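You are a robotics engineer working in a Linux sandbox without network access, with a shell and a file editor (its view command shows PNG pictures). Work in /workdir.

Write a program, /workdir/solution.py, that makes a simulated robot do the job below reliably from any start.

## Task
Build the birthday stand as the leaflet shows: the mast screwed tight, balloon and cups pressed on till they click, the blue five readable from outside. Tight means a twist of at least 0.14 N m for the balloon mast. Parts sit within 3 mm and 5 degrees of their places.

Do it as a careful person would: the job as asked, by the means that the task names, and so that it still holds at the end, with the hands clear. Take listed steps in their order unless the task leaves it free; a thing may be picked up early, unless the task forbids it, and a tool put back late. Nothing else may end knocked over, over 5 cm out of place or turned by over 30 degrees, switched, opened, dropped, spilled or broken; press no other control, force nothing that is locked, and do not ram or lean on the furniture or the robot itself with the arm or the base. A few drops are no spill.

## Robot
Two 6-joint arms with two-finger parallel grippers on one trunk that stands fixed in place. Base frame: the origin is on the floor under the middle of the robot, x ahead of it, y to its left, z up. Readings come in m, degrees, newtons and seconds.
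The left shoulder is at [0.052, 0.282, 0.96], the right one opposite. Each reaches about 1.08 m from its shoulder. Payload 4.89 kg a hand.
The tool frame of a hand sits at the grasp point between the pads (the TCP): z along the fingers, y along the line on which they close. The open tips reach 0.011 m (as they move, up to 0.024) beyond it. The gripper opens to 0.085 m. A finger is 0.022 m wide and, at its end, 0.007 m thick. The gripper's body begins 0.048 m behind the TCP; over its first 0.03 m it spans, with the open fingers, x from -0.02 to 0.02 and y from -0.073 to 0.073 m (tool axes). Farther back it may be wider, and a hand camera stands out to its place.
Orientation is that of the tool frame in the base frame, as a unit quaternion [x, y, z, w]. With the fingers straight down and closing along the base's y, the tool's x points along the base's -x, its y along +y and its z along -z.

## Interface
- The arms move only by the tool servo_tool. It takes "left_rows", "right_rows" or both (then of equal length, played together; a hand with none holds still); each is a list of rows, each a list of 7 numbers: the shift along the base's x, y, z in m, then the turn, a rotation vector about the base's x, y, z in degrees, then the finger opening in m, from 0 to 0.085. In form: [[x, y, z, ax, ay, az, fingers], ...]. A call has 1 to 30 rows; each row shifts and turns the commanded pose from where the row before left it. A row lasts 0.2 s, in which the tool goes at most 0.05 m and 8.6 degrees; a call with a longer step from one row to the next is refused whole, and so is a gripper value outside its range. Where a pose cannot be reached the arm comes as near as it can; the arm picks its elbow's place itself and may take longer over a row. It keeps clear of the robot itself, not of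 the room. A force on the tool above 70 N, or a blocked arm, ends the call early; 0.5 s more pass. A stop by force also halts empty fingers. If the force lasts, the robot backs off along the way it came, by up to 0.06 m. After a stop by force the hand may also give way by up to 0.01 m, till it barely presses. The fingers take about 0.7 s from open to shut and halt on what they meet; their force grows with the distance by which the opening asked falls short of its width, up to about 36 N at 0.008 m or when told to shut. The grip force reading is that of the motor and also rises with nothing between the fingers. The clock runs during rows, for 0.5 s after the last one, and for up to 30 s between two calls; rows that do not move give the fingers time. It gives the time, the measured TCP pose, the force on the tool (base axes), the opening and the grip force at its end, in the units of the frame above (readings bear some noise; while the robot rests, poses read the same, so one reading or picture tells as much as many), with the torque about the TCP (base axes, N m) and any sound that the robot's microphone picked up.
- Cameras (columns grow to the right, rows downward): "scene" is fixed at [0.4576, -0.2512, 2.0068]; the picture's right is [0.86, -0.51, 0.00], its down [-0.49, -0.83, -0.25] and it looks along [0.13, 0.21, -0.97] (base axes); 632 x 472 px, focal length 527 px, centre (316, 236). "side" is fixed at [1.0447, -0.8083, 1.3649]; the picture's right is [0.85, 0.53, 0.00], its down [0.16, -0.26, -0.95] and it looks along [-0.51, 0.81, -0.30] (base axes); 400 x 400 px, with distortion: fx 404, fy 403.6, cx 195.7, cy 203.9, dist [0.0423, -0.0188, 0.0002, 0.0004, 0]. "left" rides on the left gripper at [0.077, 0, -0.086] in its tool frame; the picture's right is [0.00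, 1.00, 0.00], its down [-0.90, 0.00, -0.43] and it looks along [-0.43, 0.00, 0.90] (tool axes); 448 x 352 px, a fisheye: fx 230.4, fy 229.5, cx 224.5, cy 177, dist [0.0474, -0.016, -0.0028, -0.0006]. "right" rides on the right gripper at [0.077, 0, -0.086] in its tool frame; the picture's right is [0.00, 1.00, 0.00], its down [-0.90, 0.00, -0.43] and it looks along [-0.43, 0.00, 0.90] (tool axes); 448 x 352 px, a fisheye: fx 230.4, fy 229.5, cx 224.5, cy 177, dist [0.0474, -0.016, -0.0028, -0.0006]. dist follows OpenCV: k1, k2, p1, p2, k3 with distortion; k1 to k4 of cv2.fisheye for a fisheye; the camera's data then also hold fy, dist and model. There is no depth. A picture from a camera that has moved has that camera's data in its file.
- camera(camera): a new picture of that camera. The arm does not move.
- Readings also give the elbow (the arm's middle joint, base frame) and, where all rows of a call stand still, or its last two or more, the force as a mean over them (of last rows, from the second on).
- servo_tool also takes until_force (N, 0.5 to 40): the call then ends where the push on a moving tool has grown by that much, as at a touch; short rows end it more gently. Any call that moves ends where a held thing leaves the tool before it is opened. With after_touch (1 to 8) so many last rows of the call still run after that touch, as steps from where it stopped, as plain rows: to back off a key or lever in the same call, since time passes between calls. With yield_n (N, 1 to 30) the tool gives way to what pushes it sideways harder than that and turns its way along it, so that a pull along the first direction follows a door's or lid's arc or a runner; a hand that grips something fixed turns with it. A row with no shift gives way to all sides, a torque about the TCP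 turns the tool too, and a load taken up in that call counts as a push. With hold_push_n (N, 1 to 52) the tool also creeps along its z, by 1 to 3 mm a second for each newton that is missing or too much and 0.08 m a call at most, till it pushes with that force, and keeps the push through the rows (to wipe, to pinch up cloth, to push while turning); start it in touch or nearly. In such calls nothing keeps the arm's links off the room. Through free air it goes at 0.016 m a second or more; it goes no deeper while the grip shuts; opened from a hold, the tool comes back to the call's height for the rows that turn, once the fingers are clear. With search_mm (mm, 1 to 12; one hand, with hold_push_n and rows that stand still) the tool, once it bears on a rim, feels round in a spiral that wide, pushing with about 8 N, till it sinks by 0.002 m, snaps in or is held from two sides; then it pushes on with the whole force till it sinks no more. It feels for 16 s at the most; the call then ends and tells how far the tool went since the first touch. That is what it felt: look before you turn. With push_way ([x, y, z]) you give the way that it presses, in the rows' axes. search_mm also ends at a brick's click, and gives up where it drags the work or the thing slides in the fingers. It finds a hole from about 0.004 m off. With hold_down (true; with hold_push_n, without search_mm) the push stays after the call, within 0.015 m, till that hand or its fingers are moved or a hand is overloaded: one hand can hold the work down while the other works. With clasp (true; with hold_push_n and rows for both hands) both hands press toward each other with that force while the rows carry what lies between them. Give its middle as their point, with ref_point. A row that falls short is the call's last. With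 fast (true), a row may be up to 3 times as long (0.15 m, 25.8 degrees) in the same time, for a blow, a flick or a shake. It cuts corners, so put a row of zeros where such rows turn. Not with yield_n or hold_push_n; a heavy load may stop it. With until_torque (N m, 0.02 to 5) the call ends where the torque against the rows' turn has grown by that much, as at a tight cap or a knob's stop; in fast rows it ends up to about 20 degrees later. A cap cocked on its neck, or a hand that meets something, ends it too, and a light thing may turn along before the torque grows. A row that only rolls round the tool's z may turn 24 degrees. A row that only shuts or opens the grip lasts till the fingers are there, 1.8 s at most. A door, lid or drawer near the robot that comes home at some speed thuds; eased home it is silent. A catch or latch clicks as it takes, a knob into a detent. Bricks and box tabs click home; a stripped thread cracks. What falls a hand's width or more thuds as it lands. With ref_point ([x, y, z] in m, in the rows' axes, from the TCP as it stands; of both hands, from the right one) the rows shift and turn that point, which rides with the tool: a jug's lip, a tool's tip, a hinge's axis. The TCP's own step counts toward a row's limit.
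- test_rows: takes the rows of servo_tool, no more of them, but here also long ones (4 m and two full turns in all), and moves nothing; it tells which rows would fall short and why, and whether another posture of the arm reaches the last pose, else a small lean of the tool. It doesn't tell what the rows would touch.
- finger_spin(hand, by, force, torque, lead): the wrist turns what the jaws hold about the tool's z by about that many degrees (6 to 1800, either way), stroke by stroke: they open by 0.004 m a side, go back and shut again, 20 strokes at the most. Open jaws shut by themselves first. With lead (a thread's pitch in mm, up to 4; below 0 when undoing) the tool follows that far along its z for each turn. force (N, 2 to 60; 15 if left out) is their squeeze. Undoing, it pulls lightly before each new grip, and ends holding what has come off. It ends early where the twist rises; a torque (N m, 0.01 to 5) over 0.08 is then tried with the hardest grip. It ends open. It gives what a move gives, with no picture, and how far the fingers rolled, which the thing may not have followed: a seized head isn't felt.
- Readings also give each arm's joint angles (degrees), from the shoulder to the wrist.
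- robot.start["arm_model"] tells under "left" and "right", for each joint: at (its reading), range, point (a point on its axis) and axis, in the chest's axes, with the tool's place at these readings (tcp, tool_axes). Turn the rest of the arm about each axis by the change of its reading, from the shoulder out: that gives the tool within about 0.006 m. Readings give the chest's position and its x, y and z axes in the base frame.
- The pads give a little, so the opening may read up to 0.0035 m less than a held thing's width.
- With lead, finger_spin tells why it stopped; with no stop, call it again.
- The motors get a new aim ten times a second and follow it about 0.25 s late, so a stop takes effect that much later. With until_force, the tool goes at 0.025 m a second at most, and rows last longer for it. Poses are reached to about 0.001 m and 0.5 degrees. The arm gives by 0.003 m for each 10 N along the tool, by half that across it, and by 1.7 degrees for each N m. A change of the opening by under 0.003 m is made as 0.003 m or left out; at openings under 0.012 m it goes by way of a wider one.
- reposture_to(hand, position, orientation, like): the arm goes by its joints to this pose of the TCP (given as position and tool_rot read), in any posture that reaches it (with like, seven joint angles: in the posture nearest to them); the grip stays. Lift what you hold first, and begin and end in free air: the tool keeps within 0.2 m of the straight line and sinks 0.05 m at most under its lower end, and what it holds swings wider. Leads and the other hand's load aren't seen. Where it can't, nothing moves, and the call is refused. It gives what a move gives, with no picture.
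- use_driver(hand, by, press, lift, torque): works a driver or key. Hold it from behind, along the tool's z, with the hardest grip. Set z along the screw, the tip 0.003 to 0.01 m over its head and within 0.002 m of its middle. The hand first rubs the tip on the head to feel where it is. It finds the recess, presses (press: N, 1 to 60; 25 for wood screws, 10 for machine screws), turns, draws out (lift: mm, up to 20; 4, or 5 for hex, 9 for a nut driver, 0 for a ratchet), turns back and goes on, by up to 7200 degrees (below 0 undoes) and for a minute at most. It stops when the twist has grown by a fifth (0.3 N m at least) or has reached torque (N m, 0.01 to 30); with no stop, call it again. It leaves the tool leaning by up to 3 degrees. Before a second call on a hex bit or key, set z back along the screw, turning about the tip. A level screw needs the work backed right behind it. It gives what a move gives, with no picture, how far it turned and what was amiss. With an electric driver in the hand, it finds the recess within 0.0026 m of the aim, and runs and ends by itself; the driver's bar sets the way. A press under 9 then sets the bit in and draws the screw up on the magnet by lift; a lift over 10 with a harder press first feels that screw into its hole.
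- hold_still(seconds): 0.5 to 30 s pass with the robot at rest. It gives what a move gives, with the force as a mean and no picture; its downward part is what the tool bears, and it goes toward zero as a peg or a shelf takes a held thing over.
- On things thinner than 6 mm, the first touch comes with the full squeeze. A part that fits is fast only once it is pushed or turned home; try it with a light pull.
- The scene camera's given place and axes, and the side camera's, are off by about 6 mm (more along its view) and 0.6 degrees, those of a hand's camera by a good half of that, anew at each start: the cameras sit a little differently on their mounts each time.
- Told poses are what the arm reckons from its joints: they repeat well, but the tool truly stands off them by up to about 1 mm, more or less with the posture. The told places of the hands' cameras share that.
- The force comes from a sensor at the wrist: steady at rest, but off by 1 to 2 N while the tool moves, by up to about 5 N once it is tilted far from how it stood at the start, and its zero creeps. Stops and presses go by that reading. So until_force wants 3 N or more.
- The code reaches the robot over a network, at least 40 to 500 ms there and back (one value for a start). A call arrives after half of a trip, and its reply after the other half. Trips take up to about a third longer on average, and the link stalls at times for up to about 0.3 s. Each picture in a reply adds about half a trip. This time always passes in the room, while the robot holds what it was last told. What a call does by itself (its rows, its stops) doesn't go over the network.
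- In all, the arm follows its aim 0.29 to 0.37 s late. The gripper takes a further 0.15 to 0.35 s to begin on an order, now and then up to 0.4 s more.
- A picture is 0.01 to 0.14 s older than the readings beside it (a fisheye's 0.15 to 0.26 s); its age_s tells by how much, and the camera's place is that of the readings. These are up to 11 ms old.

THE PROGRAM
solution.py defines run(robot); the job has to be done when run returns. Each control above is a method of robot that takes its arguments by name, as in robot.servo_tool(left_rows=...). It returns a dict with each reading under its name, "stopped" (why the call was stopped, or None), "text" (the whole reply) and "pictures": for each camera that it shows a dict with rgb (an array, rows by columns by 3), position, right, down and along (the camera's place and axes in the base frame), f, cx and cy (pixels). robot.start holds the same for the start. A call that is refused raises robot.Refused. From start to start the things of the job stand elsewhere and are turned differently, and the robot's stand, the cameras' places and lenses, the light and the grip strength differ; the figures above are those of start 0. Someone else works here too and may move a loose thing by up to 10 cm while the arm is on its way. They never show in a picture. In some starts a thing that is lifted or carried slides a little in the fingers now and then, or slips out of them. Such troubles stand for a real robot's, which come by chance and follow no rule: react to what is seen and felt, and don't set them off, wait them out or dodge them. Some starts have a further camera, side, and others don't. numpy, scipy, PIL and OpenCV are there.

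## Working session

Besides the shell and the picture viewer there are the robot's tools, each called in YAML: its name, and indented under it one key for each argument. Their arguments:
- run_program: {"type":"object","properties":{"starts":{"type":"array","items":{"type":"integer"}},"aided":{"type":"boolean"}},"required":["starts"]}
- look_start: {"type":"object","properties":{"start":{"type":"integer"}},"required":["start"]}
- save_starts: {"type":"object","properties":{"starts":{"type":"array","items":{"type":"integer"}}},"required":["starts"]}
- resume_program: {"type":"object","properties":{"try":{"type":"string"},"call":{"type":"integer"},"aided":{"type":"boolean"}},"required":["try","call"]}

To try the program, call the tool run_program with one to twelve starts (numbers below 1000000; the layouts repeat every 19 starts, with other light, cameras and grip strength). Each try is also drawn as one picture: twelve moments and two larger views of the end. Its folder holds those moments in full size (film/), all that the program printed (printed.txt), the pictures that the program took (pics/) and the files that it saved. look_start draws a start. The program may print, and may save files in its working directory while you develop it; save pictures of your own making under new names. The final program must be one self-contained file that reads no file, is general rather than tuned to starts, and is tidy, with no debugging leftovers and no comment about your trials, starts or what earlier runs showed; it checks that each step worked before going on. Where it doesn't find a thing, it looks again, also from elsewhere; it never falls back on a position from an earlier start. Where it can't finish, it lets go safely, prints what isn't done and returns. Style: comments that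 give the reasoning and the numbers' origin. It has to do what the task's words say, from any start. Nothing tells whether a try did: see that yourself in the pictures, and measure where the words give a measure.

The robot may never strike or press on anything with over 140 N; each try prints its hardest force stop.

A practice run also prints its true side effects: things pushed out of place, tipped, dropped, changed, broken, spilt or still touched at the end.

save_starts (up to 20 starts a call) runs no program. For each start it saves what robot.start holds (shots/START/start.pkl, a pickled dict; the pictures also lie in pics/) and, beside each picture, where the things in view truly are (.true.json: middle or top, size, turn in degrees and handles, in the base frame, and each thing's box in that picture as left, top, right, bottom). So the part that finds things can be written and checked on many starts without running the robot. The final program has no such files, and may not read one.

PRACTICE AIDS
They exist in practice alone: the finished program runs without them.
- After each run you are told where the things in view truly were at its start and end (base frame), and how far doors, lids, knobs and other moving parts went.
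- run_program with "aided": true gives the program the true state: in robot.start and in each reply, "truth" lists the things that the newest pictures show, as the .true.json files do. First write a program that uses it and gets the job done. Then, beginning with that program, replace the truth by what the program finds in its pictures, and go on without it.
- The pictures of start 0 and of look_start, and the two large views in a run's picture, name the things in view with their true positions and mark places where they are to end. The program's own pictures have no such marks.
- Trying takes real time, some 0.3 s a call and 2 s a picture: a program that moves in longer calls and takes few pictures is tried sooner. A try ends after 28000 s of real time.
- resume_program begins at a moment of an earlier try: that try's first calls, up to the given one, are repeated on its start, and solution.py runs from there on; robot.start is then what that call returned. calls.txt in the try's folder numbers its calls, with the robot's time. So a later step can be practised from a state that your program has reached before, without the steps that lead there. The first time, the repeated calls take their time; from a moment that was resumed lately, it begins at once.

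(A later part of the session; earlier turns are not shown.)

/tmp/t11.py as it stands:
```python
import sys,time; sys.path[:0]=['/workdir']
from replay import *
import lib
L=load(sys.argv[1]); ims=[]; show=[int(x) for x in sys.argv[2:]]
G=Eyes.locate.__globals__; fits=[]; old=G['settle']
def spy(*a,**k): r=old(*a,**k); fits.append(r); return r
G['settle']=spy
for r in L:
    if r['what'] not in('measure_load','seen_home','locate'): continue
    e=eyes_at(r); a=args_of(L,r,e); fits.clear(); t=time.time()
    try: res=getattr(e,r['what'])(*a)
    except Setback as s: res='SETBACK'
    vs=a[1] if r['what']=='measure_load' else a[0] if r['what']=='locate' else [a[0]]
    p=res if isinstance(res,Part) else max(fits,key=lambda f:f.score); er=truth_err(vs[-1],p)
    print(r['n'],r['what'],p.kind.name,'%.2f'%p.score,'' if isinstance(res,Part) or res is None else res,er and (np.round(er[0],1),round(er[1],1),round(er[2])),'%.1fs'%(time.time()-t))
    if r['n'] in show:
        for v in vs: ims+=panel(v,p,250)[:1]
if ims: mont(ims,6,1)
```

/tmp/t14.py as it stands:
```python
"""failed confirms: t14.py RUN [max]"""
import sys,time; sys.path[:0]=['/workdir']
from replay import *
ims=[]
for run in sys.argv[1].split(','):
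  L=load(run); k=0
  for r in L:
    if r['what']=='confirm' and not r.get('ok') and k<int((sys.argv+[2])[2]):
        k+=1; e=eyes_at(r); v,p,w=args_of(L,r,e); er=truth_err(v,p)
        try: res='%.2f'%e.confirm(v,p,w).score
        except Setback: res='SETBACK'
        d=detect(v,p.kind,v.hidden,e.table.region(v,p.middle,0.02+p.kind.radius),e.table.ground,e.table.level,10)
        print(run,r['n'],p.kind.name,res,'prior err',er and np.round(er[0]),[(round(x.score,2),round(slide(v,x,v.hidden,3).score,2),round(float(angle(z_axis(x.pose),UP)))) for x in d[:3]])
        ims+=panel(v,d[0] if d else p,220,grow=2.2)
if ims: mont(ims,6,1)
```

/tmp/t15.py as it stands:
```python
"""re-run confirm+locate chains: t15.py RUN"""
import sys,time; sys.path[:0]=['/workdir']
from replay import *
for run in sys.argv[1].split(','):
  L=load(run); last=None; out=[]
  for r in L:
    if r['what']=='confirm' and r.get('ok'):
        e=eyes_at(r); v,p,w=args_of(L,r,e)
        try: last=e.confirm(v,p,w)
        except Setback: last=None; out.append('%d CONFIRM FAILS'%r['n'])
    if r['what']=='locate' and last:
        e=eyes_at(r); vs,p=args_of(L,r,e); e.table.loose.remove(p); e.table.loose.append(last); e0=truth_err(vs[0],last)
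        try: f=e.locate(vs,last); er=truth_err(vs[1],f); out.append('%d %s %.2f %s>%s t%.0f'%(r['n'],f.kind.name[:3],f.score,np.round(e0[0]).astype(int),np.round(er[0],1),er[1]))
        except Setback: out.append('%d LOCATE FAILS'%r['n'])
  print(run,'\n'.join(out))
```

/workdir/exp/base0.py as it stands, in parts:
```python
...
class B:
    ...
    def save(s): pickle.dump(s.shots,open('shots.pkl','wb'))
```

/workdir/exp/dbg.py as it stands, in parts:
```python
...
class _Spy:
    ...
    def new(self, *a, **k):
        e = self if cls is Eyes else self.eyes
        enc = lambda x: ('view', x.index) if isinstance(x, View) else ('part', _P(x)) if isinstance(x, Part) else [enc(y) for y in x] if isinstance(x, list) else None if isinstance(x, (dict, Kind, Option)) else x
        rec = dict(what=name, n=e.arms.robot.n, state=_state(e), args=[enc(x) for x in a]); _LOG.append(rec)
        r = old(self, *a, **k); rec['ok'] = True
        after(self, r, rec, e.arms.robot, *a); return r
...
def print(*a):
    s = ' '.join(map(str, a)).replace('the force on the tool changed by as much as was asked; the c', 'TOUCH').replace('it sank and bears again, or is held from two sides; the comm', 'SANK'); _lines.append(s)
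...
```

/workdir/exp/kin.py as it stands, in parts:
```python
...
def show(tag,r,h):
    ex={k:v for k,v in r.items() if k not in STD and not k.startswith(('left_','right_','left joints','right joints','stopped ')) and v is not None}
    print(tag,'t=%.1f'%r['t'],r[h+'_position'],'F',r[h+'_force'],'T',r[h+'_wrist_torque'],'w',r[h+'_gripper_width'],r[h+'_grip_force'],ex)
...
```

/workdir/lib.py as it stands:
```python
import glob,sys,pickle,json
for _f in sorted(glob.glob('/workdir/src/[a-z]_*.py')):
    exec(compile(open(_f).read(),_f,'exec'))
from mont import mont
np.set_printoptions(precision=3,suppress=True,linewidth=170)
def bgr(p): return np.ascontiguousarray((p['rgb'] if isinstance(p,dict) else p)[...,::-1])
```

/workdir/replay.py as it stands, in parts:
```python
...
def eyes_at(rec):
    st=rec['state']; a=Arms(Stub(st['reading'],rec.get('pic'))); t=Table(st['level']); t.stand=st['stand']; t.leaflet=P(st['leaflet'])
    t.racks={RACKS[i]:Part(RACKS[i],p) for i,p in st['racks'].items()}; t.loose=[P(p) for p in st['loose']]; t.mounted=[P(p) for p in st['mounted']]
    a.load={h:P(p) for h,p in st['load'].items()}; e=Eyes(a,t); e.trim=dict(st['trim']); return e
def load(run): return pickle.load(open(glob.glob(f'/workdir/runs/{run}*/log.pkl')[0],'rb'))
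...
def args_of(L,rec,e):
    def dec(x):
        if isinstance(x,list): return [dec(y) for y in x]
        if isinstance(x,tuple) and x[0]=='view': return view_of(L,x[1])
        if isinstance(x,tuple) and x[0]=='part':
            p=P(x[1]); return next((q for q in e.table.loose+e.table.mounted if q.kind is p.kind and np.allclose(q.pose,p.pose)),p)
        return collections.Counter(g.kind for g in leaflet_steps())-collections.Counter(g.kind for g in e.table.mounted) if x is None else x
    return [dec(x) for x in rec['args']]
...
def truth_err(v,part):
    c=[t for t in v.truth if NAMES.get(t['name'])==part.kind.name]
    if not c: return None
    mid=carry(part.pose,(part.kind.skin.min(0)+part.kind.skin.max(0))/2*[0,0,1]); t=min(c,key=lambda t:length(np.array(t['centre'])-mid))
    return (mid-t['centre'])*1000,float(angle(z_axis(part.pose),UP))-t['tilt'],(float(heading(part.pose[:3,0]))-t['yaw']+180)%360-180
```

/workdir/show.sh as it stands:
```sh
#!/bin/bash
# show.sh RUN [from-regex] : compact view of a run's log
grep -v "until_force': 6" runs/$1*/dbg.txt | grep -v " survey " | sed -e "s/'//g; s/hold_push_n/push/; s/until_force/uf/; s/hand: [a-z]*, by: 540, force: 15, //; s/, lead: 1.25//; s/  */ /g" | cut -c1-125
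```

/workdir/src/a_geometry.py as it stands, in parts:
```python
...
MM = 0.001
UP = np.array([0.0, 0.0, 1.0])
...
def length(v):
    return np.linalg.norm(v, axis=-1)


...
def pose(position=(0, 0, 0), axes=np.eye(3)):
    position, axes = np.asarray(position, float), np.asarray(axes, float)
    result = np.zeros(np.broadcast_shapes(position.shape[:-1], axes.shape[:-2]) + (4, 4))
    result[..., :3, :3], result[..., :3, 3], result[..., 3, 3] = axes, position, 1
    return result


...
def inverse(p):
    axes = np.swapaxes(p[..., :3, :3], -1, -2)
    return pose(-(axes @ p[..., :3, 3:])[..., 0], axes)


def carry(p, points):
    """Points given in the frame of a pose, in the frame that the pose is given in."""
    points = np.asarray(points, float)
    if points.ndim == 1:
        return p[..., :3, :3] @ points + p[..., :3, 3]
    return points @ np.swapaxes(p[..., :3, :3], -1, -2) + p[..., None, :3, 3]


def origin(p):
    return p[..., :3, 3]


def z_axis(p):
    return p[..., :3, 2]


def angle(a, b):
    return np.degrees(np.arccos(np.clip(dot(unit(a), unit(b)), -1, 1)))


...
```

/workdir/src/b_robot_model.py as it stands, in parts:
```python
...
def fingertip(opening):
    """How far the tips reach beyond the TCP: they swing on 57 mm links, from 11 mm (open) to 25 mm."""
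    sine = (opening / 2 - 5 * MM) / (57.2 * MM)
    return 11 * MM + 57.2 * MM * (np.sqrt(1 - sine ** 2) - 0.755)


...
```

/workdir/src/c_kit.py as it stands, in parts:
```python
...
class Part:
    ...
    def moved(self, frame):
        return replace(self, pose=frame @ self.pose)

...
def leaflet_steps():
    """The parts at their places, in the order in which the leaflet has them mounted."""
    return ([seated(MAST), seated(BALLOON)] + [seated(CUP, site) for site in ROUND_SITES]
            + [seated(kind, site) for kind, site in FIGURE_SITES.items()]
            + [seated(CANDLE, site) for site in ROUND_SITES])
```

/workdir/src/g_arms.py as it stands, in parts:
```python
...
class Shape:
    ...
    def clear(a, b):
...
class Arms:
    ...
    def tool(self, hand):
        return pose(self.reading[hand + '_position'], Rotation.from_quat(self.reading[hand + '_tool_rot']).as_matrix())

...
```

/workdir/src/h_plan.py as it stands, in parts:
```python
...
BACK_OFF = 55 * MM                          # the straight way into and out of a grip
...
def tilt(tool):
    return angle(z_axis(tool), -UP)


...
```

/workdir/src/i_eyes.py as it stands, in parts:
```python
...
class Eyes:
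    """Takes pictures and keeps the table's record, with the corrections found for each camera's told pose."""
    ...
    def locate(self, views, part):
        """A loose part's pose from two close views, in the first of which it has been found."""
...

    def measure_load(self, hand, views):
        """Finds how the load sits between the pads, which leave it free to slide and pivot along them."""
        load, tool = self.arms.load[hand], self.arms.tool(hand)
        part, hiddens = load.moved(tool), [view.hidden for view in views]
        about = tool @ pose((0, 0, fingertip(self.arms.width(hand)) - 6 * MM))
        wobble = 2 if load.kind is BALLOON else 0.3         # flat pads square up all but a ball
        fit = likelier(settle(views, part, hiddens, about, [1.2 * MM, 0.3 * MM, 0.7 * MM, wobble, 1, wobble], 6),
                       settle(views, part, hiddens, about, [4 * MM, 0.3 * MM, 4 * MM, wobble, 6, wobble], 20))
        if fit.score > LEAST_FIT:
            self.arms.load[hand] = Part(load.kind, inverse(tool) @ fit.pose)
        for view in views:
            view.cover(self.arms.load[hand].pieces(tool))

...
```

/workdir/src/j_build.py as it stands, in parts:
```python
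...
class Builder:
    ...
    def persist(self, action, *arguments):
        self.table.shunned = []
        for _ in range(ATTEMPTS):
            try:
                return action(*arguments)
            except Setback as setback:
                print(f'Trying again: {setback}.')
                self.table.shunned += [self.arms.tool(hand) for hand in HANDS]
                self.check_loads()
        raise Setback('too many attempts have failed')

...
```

```bash
cd /workdir
for s in 20 21 22 23 24 25; do echo "== $s"; ./show.sh 019_start$s | grep -E "Trying|PRESSED|MOUNTED|calibrated" | cut -c1-90 | sed 's/Trying again: /T:/; s/MOUNTED/M/' | uniq -c | awk '{$1=($1>1?$1"x":"");printf "%s |", $0}'; echo; done
```

```text
== 20
 calibrated 0.9702834882772828 stand [-0.6 0.1] 0.2 {scene: array([ 5.5, -5.3, 1.5]), left: | T:the mast is not where it was seen. | M mast felt True | #145 PRESSED balloon off 0.7 | M balloon felt False |2x M cup felt True | T:no clear way to place the cup. | #275 PRESSED cup off 10.8 | T:the cup is not home. | T:the cup is not where it was seen. |4x T:the cup did not find its seat. | T:no clear way to place the cup. | M cup felt True | #461 PRESSED cup off 4.6 | T:the cup is not home. | T:the grip on the cup missed. | #529 PRESSED cup off 11.0 | T:the cup is not home. | T:the cup is not where it was seen. | T:no clear way to take the cup. | T:the grip on the cup missed. | T:the two views of the cup disagree. | T:the cup has slipped out. | #891 PRESSED cup off 9.9 | T:the cup is not home. | #938 PRESSED cup off 10.1 | T:the cup is not home. | T:no clear way to take the cup. | T:the two views of the cup disagree. |
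== 21
 calibrated 0.970732565730468 stand [-0.2 0.9] -0.2 {scene: array([ 2.6, -17.9, 3.5]), left | M mast felt True | T:the right arm was stopped on its way: stopped in row 8 (right hand): the hel |11x T:no balloon is to be seen. |
== 22
 calibrated 0.9711552064776391 stand [-0.1 0.8] -0.1 {scene: array([ -0.7, -12.9, 2.9]), le | M mast felt True | #123 PRESSED balloon off inf | T:the balloon is not home. | T:the balloon is not where it was seen. |10x T:no balloon is to be seen. |
== 23
 calibrated 0.9701599799255911 stand [-0.2 -0.5] -0.1 {scene: array([ 1.6, 4.2, -1.5]), lef | M mast felt True | M balloon felt True |3x M cup felt True | #252 PRESSED cup off 1.0 | M cup felt False | M cup felt True | M star felt True | #364 PRESSED heart off inf | T:the heart is not home. | #401 PRESSED heart off inf | T:the heart is not home. |3x T:the heart is not where it was seen. |7x T:no heart is to be seen. |
== 24
 calibrated 0.9698733955484535 stand [-0.3 0.6] -0.0 {scene: array([-1.1, 7.4, -1.9]), left | T:the mast is not where it was seen. | M mast felt True | #130 PRESSED balloon off 0.5 | M balloon felt True | M cup felt True | #214 PRESSED cup off 0.4 | M cup felt False | M cup felt True | #288 PRESSED cup off 0.3 | M cup felt False | M cup felt True | M star felt True | #402 PRESSED heart off 0.6 | M heart felt False | #440 PRESSED five off inf | T:the five is not home. |6x T:the two views of the five disagree. | T:the grip on the five missed. |2x T:the two views of the five disagree. | T:no clear way to take the five. | T:the two views of the five disagree. |
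== 25
 calibrated 0.9699549060192673 stand [0.1 0.6] 0.1 {scene: array([-12.3, 2.7, -0.2]), left: | T:the mast is not where it was seen. | M mast felt True | T:the right arm was stopped on its way: stopped in row 5 (right hand): the hel | #157 PRESSED balloon off 1.4 | M balloon felt True |3x M cup felt True | #292 PRESSED cup off 4.9 | T:the cup is not home. | T:the grip on the cup missed. | #352 PRESSED cup off 10.3 | T:the cup is not home. | T:the grip on the cup missed. | #422 PRESSED cup off 4.0 | T:the cup is not home. | T:the grip on the cup missed. | #495 PRESSED cup off 10.1 | T:the cup is not home. | T:the grip on the cup missed. | T:no clear way to take the cup. | T:the two views of the cup disagree. | T:no clear way to place the cup. | T:the cup has to be taken anew. |
```

```bash
cd /workdir && r(){ ./show.sh $1 | awk -v a=$2 -v b=$3 '{if(match($0,/#[0-9]+/)) n=substr($0,RSTART+1,RLENGTH-1)+0} n>=a&&n<=b' | grep -v aimed; }; echo 22; r 019_start22 95 124; echo 23; r 019_start23 335 365; echo 24;  r 019_start24 410 441; echo 25; r 019_start25 258 355; echo 21; r 019_start21 85 110;  grep -h "the hel" runs/019_start21/dbg.txt | tail -1
```

```text
22
 #102 in right moved [-2.2 1. 3.4] 4.1 err [ 1.3 -2.5 5.1] tilt 3.0/1 yaw 130/-121.0
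 #108 in right moved [-0.4 -0.1 -0.3] 0.6 err [ 1.1 -2.7 5.2] tilt 1.0/4 yaw 117/-133.0
 #111 t342 r {uf: 4} p[ 0.6161 -0.042 1.144 ] F[-3.4, -3.0, 2.3] w0.0402 TOUCH 
 #112 t344 r {push: 13} p[ 0.6171 -0.0424 1.1398] F[-3.4, -3.5, 2.0] w0.0402 
 #113 t346 r {push: 8, search_mm: 4} p[ 0.6169 -0.0425 1.1318] F[-1.8, -3.2, -0.6] w0.0402 snap SANK 
 #117 seen_home False err [ 1.2 -1.2 1.2] tilt 0.0/0 yaw -48/-133.0 stand [ 1.2 -1.2] 0.0
 #122 t363 r {uf: 4} p[ 0.6107 -0.0322 1.1747] F[0.0, 0.9, 4.0] w0.0 
 #123 PRESSED balloon off inf
Trying again: the balloon is not home.
Trying again: the balloon is not where it was seen.
Trying again: no balloon is to be seen.
Trying again: no balloon is to be seen.
Trying again: no balloon is to be seen.
Trying again: no balloon is to be seen.
Trying again: no balloon is to be seen.
Trying again: no balloon is to be seen.
Trying again: no balloon is to be seen.
Trying again: no balloon is to be seen.
Trying again: no balloon is to be seen.
Trying again: no balloon is to be seen.
Giving up: too many attempts have failed.
Not done: balloon, cup, cup, cup, cup, cup, star, heart, five, candle, candle, candle, candle, candle.
23
 #343 in right moved [4.1 0. 4.8] 2.2 err [ 5.1 -1.9 4. ] tilt 2.2/0 yaw -6/174.0
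 #346 in right moved [-0.1 -0. -0.1] 0.0 err [ 6. -2.3 3.1] tilt 0.3/2 yaw -7/173.0
 #349 t742 r {uf: 4} p[0.6448 0.0574 1.0491] F[0.8, -0.6, 0.4] w0.012 TOUCH 
 #350 t744 r {push: 8} p[0.6445 0.0573 1.0489] F[0.5, -0.9, 8.6] w0.012 
 #353 t763 r {push: 8, search_mm: 4} p[0.6468 0.059 1.0476] F[-1.2, 4.4, 6.0] w0.012 
 #359 seen_home True err [-18.4 1.7 -0.3] tilt 0.0/66 yaw 173/174.0 stand [ 0.1 -0.6] -0.2
 #363 t782 r {uf: 4} p[0.6566 0.0546 1.0575] F[2.1, -1.5, 0.9] w0.0 
 #364 PRESSED heart off inf
Trying again: the heart is not home.
24
 #410 confirm five 0.84 err [ 0.8 0.2 -0.1] tilt 0.0/0 yaw 54/57.0
 #415 locate 0.83 err [-0.1 0.2 0.9] tilt 0.1/0 yaw 56/57.0
 #426 in right moved [-0. -0.5 -0.2] 0.1 err [-0.3 0.2 0.3] tilt 0.3/1 yaw -47/-47.0
 #429 t1078 r {uf: 4} p[ 0.6148 -0.0039 1.0492] F[0.4, 2.4, 0.5] w0.0121 TOUCH 
 #430 t1080 r {push: 8} p[ 0.615 -0.0034 1.0435] F[1.3, 2.1, 2.0] w0.0121 
 #434 seen_home True err [-0.1 -0.7 -0.1] tilt 0.0/0 yaw -47/-47.0 stand [ 0. -0.8] 0.2
 #439 t1100 r {uf: 4} p[ 0.6231 -0.0108 1.0733] F[0.0, 0.2, 3.6] w0.0 
 #440 PRESSED five off inf
Trying again: the five is not home.
25
 #258 confirm cup 0.71 err [ 0.1 -0.6 0.2] tilt 0.0/0 yaw -0/-145.0
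 #262 locate 0.75 err [-0.8 1.7 5. ] tilt 6.4/0 yaw 1/-145.0
 #271 in left moved [-0. 0. -3.4] 1.3 err [-0.2 -0.1 0.5] tilt 1.2/4 yaw -126/89.0
 #274 t660 l {uf: 4} p[ 0.5449 -0.0454 1.0428] F[-0.2, -0.4, 1.0] w0.0187 TOUCH 
 #275 t661 l {push: 30} p[ 0.5442 -0.0463 1.0367] F[-5.7, -0.6, 19.4] w0.0183 
 #280 seen_home False err [ 5.5 3.7 -9.8] tilt 0.0/39 yaw -81/93.0 stand [0.3 0.5] 0.3
 #284 t679 l {uf: 4} p[ 0.5446 -0.0451 1.0433] F[0.2, -0.2, 1.2] w0.0 TOUCH 
 #285 t680 l {push: 42} p[ 0.5464 -0.0443 1.0411] F[1.5, 5.5, 37.5] w0.0 
 #289 t686 l {push: 52} p[ 0.5464 -0.0441 1.0409] F[1.4, 6.5, 45.8] w0.0 
 #292 PRESSED cup off 4.9
Trying again: the cup is not home.
 #300 confirm cup 0.50 err [-1.3 3.7 4.2] tilt 0.0/39 yaw -0/94.0
 #304 locate 0.58 err [ 1. -1.1 -0.3] tilt 12.9/39 yaw 1/94.0
Trying again: the grip on the cup missed.
 #318 confirm cup 0.60 err [ 0.5 -3.4 4.2] tilt 0.0/39 yaw -0/94.0
 #322 locate 0.38 err [ 0.2 -1.3 3.8] tilt 0.1/39 yaw 3/94.0
 #330 in left moved [0. 0. 0.] 0.0 err [-1.5 0.2 4.6] tilt 0.4/38 yaw -126/92.0
 #333 t775 l {uf: 4} p[ 0.5434 -0.0463 1.044 ] F[-0.5, -1.1, 1.6] w0.0191 TOUCH 
 #334 t777 l {push: 30} p[ 0.5426 -0.0478 1.0412] F[-6.9, -4.2, 26.5] w0.0187 
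 #337 t795 l {push: 8, search_mm: 4} p[ 0.5384 -0.0512 1.0375] F[-0.4, -1.5, 2.1] w0.0183 SANK 
 #341 seen_home False err [ 4. 6.1 -9.8] tilt 0.0/39 yaw -80/99.0 stand [0.7 0.3] -0.5
 #344 t807 l {uf: 4} p[ 0.544 -0.0465 1.0481] F[0.4, 0.1, 1.8] w0.0 TOUCH 
 #345 t809 l {push: 42} p[ 0.545 -0.0461 1.0465] F[0.2, 2.6, 37.6] w0.0 
 #349 t814 l {push: 52} p[ 0.5454 -0.0463 1.0465] F[-0.5, 3.8, 45.8] w0.0 
 #352 PRESSED cup off 10.3
Trying again: the cup is not home.
21
 #86 confirm balloon 0.80 err [-1.5 -1.6 2.3] tilt 79.0/79 yaw -67/22.0
 #91 locate 0.71 err [ 0.6 -1.8 1.9] tilt 79.1/79 yaw -68/22.0
 #98 t284 r {} p[ 0.854 -0.4073 1.1535] F[0.4, -0.1, -1.0] w0.0 the held thing left the tool; the commanded pose is now the 
Trying again: the right arm was stopped on its way: stopped in row 8 (right hand): the held thing left the tool; the commande
Trying again: no balloon is to be seen.
Trying again: no balloon is to be seen.
Trying again: no balloon is to be seen.
Trying again: no balloon is to be seen.
Trying again: no balloon is to be seen.
Trying again: no balloon is to be seen.
Trying again: no balloon is to be seen.
Trying again: no balloon is to be seen.
Trying again: no balloon is to be seen.
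Trying again: no balloon is to be seen.
Trying again: no balloon is to be seen.
Giving up: too many attempts have failed.
Not done: balloon, cup, cup, cup, cup, cup, star, heart, five, candle, candle, candle, candle, candle.
Trying again: the right arm was stopped on its way: stopped in row 8 (right hand): the held thing left the tool; the commanded pose is now the measured one.
```

```bash
cd /workdir && cat > /tmp/t16.py <<'E'
"""prior in-hand error vs truth (tool frame), and the two fits"""
import sys,time; sys.path[:0]=['/workdir']
from replay import *
G=Eyes.locate.__globals__; fits=[]; old=G['settle']
def spy(*a,**k): r=old(*a,**k); fits.append(r); return r
G['settle']=spy
for run in sys.argv[1].split(','):
  L=load(run); fresh=False; out=[]
  for r in L:
    if r['what']=='locate': fresh=True
    if r['what']=='measure_load' and fresh:
        fresh=False; e=eyes_at(r); h,vs=args_of(L,r,e); T=e.arms.tool(h); p=e.arms.load[h].moved(T); er=truth_err(vs[-1],p); fits.clear(); e.measure_load(h,vs)
        if er: out.append('%d%s %s t%.0f %.2f/%.2f'%(r['n'],p.kind.name[:3],np.round(er[0]@T[:3,:3]).astype(int),er[1],fits[0].score,fits[1].score))
  print(run,' | '.join(out).replace('  ',' ').replace('[ ','['))
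E
python3 /tmp/t16.py 018_start0,019_start20,019_start22,019_start23,019_start24,019_start25; python3 /tmp/t14.py 019_start20,019_start24,019_start25 1; ./show.sh 019_start25 | sed -n '/MOUNTED mast/,/MOUNTED balloon/p' | cut -c1-110
```

```text
018_start0 58mas [0 0 0] t-0 0.43/0.45 | 101bal [0 0 -2] t-1 0.56/0.55 | 135cup [0 0 1] t0 0.78/0.83 | 170cup [-1 -1 0] t0 0.69/0.72 | 212cup [1 0 0] t-1 0.86/0.88 | 246cup [1 1 0] t-1 0.74/0.77 | 281cup [0 0 0] t0 0.89/0.90 | 314sta [-1 0 0] t-1 0.19/0.22 | 346hea [1 -1 1] t0 0.74/0.83 | 382fiv [0 -1 0] t0 0.78/0.75 | 428can [-2 0 0] t0 0.59/0.67 | 458can [1 1 0] t0 0.85/0.74 | 488can [-2 1 0] t0 0.91/0.77 | 518can [0 1 0] t0 0.78/0.68 | 548can [-2 0 0] t-2 0.34/0.34
019_start20 67mas [0 0 0] t-2 0.46/0.45 | 115bal [-3 0 -1] t0 0.60/0.59 | 168cup [1 -1 0] t-1 0.60/0.66 | 202cup [1 1 -1] t-1 0.74/0.78 | 241cup [0 0 -3] t-9 0.42/0.68 | 305cup [1 3 1] t-80 0.23/0.26 | 394cup [1 0 0] t0 0.73/0.85 | 433cup [-1 0 -4] t-4 0.62/0.79 | 502cup [2 3 2] t-29 0.26/0.40 | 827cup [3 -4 0] t-78 0.14/0.27 | 863cup [1 1 -2] t-22 0.33/0.37 | 913cup [-2 3 2] t-34 0.56/0.59
019_start22 58mas [1 0 -2] t0 0.65/0.69 | 102bal [1 0 -2] t-1 0.71/0.80
019_start23 58mas [0 -2 -1] t1 0.46/0.44 | 100bal [-1 -1 -1] t0 0.68/0.67 | 134cup [-2 0 0] t-1 0.76/0.79 | 166cup [0 1 -1] t-1 0.78/0.81 | 200cup [0 1 1] t-1 0.69/0.76 | 232cup [0 1 -3] t-3 0.76/0.83 | 274cup [0 0 0] t0 0.65/0.68 | 308sta [-3 0 -4] t0 0.48/0.54 | 343hea [-2 -1 2] t0 0.35/0.66 | 388hea [-11  0 19] t-73 0.20/0.32
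019_start24 66mas [0 0 1] t5 0.42/0.49 | 110bal [0 0 -3] t-1 0.55/0.58 | 158cup [0 0 1] t-1 0.72/0.72 | 193cup [0 0 -2] t-4 0.57/0.63 | 236cup [0 -1 0] t0 0.72/0.76 | 268cup [-1 0 0] t0 0.76/0.76 | 316cup [0 0 -1] t0 0.90/0.92 | 351sta [-1 0 0] t0 0.59/0.62 | 383hea [0 0 0] t-1 0.36/0.45 | 426fiv [0 0 -1] t-1 0.66/0.68
019_start25 68mas [-1 1 -3] t0 0.51/0.47 | 132bal [-1 1 -2] t-2 0.80/0.84 | 180cup [-1 1 -1] t-1 0.56/0.62 | 212cup [-1 0 -1] t0 0.75/0.79 | 242cup [-1 0 -4] t0 0.70/0.77 | 271cup [0 0 -4] t-4 0.80/0.88 | 330cup [-1 -1 -5] t-38 0.18/0.30 | 395cup [0 1 0] t-31 0.29/0.66 | 464cup [1 -1 1] t-14 0.40/0.49 | 563cup [-2 -2 1] t-42 0.45/0.55
019_start20 40 mast SETBACK prior err [-1.  4.  1.] [(0.6, 0.29, 97), (0.56, 0.26, 97), (0.54, 0.23, 97)]
019_start24 40 mast SETBACK prior err [3. 2. 0.] [(0.54, 0.31, 97)]
019_start25 40 mast SETBACK prior err [2. 2. 0.] [(0.55, 0.23, 97), (0.42, 0.33, 97)]
MOUNTED mast felt True
 #96 confirm balloon 0.81 err [-2.2 -1.8 1.5] tilt 79.0/79 yaw -67/22.0
 #101 locate 0.71 err [-0.9 -1.8 0.9] tilt 79.0/79 yaw -67/22.0
 #108 t313 r {} p[ 0.8325 -0.092 1.0771] F[0.3, -0.5, -0.2] w0.0 the held thing left the tool; the commanded p
Trying again: the right arm was stopped on its way: stopped in row 5 (right hand): the held thing left the too
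 #117 confirm balloon 0.81 err [-0.4 -1.2 1.5] tilt 79.0/79 yaw -38/59.0
 #122 locate 0.69 err [0.8 0.4 0.7] tilt 79.3/79 yaw -36/59.0
 #132 in right moved [1.1 1.1 2.9] 2.6 err [ 0.3 -0.9 2.8] tilt 0.1/2 yaw 118/-132.0
 #138 in right moved [-0.4 0.2 -0.3] 0.3 err [ 1.2 -1.1 2.9] tilt 0.3/2 yaw 120/-129.0
 #138 aimed tilt 75 stand [-1.2 0.9] 0.6
 #141 t389 r {uf: 4} p[ 0.6413 -0.0403 1.1432] F[-0.5, 1.3, -0.2] w0.0402 TOUCH 
 #142 t391 r {push: 13} p[ 0.6406 -0.0394 1.1424] F[-1.8, 2.9, 11.3] w0.0402 
 #144 t395 r {push: 8, search_mm: 4} p[ 0.6422 -0.0406 1.1307] F[0.1, 1.3, -4.1] w0.0402 snap SANK 
 #148 seen_home False err [ 0. 0.3 -0. ] tilt 0.0/0 yaw -44/-129.0 stand [0. 0.3] 0.8
 #153 t414 r {uf: 4} p[ 0.6351 -0.0306 1.1733] F[-0.1, 0.5, 1.2] w0.0 TOUCH 
 #154 t416 r {push: 20} p[ 0.6346 -0.0307 1.1731] F[0.9, 0.6, 21.0] w0.0 
 #157 PRESSED balloon off 1.4
MOUNTED balloon felt True
```

View /workdir/v/a.png

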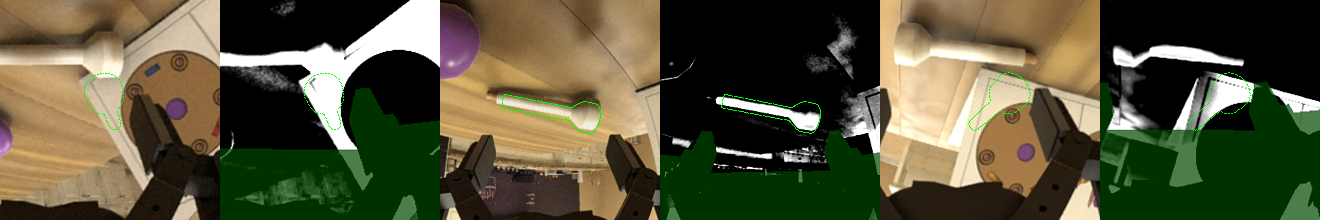

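```bash
cd /workdir && cat > /tmp/t17.py <<'E'
"""true motion of the part relative to the hand between grasp and hover, from truth alone"""
import sys; sys.path[:0]=['/workdir']
from replay import *
for run in sys.argv[1].split(','):
  L=load(run); out=[]; lines=open(glob.glob(f'/workdir/runs/{run}*/dbg.txt')[0]).read().split('\n'); loc=None
  for r in L:
    if r['what']=='locate' and r.get('ok'): loc=[l for l in lines if l.startswith(f" #{r['n']} locate")][0]
    if r['what']=='measure_load' and loc:
        e=eyes_at(r); h=r['args'][0]; T=e.arms.tool(h); p=e.arms.load[h].moved(T); v=type('V',(),dict(truth=L[r['args'][1][-1][1]]['truth'])); er=truth_err(v,p)
        le=np.array(loc.split('[')[1].split(']')[0].split(),float); lt=loc.split('tilt ')[1].split()[0]
        if er and (abs(er[0]).max()>2.2 or abs(er[1])>2.5) and abs(er[1])<12: out.append('%d%s loc%s %s held%s t%.0f'%(r['n'],p.kind.name[:3],np.round(le).astype(int),lt,np.round(er[0]).astype(int),er[1]))
        loc=None
  print(run,' | '.join(out).replace('  ',' ').replace('[ ','['))
E
python3 /tmp/t17.py 019_start20,019_start21,019_start22,019_start23,019_start24,019_start25; grep -E "^(9[2-9]) " runs/019_start21/calls.txt | cut -c1-260; grep -E "^#(9[0-9])|#(9[0-9]) " runs/019_start21/dbg.txt | cut -c1-150;  grep -E "#(10[2-8]) " runs/019_start25/dbg.txt | cut -c1-150
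```

```text
019_start20 115bal loc[1 0 2] 79.0/79 held[1 0 2] t0 | 241cup loc[0 1 4] 9.1/0 held[0 0 3] t-9 | 433cup loc[0 0 4] 3.9/0 held[0 -1 4] t-4
019_start21 
019_start22 
019_start23 232cup loc[0 -2 4] 5.3/0 held[1 0 3] t-3 | 308sta loc[0 -1 0] 0.5/0 held[1 -4 2] t0
019_start24 66mas loc[0 0 1] 96.7/97 held[0 0 -1] t5 | 110bal loc[-2 2 2] 79.0/79 held[-3 1 1] t-1 | 193cup loc[1 -2 2] 3.8/0 held[0 0 2] t-4
019_start25 242cup loc[2 0 1] 0.1/0 held[0 1 4] t0 | 271cup loc[-1 2 5] 6.4/0 held[0 0 4] t-4
92 273.1 s servo_tool
93 274.2 s servo_tool
94 276.9 s servo_tool
95 279.2 s servo_tool
96 280.8 s servo_tool
97 281.7 s servo_tool
98 284.2 s servo_tool
99 285.4 s servo_tool
 #91 locate 0.71 err [ 0.6 -1.8  1.9] tilt 79.1/79 yaw -68/22.0
   #94 t277 r {'until_force': 6} p[ 0.8702 -0.2352  1.0039] F[-1.5, 0.1, 0.2] w0.0608   
   #98 t284 r {} p[ 0.854  -0.4073  1.1535] F[0.4, -0.1, -1.0] w0.0  the held thing left the tool; the commanded pose is now the  
   #104 t306 r {'until_force': 6} p[ 0.8783 -0.1433  1.0036] F[0.7, -0.4, -0.8] w0.0612   
   #108 t313 r {} p[ 0.8325 -0.092   1.0771] F[0.3, -0.5, -0.2] w0.0  the held thing left the tool; the commanded pose is now the  
```

```bash
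cd /workdir && cat > /tmp/t18.py <<'E'
import sys; sys.path[:0]=['/workdir']
from replay import *
for run in sys.argv[1].split(','):
  L=load(run); out=[]; goal=leaflet_steps()[1]
  for r in L:
    if r['what']=='locate' and r['args'][1][1][0]=='balloon' and r.get('ok'):
        e=eyes_at(r); vs,p=args_of(L,r,e); h='right' if length(origin(e.arms.tool('right'))-p.middle)<0.2 else 'left'
        T=e.arms.tool(h)@pose((0,0,BACK_OFF)); t=[t for t in vs[1].truth if t['name']=='wooden balloon'][0]
        c=np.array(t['centre'])+4.5*MM*z_axis(p.pose); loc=carry(inverse(T),c)*1000
        out.append('%d tilt %.0f pitch %.0f ytilt %.0f centre in tool x%.1f y%.1f behind tips %.1f'%(r['n'],tilt(T),angle(z_axis(T),-z_axis(p.pose)),90-angle(T[:3,1],UP),loc[0],loc[1],fingertip(0.041)*1000-loc[2]))
  print(run,out)
E
python3 /tmp/t18.py 018_start0,019_start20,019_start21,019_start22,019_start23,019_start24,019_start25;  python3 /tmp/t11.py 019_start23 308 343 359 >/dev/null; cp v/a.png v/a0.png; python3 /tmp/t11.py 019_start25 262 242 132 148 > /dev/null; python3 -c "
from PIL import Image
a,b=Image.open('v/a0.png'),Image.open('v/a.png'); c=Image.new('RGB',(max(a.width,b.width),a.height+b.height)); c.paste(a,(0,0)); c.paste(b,(0,a.height)); c.save('v/a.png')"
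```

```text
018_start0 ['91 tilt 34 pitch 45 ytilt 0 centre in tool x-0.3 y2.1 behind tips 8.0']
019_start20 ['101 tilt 26 pitch 105 ytilt 0 centre in tool x0.8 y1.0 behind tips 8.4']
019_start21 ['91 tilt 37 pitch 45 ytilt 15 centre in tool x-1.5 y0.4 behind tips 3.7']
019_start22 ['92 tilt 15 pitch 75 ytilt 15 centre in tool x0.6 y1.7 behind tips 6.1']
019_start23 ['91 tilt 34 pitch 45 ytilt -0 centre in tool x-1.4 y-2.6 behind tips 8.8']
019_start24 ['100 tilt 29 pitch 75 ytilt -29 centre in tool x0.8 y-1.5 behind tips 1.3']
019_start25 ['101 tilt 36 pitch 45 ytilt 15 centre in tool x-1.1 y1.9 behind tips 4.3', '122 tilt 15 pitch 75 ytilt -15 centre in tool x-1.3 y-0.8 behind tips 8.3']
```

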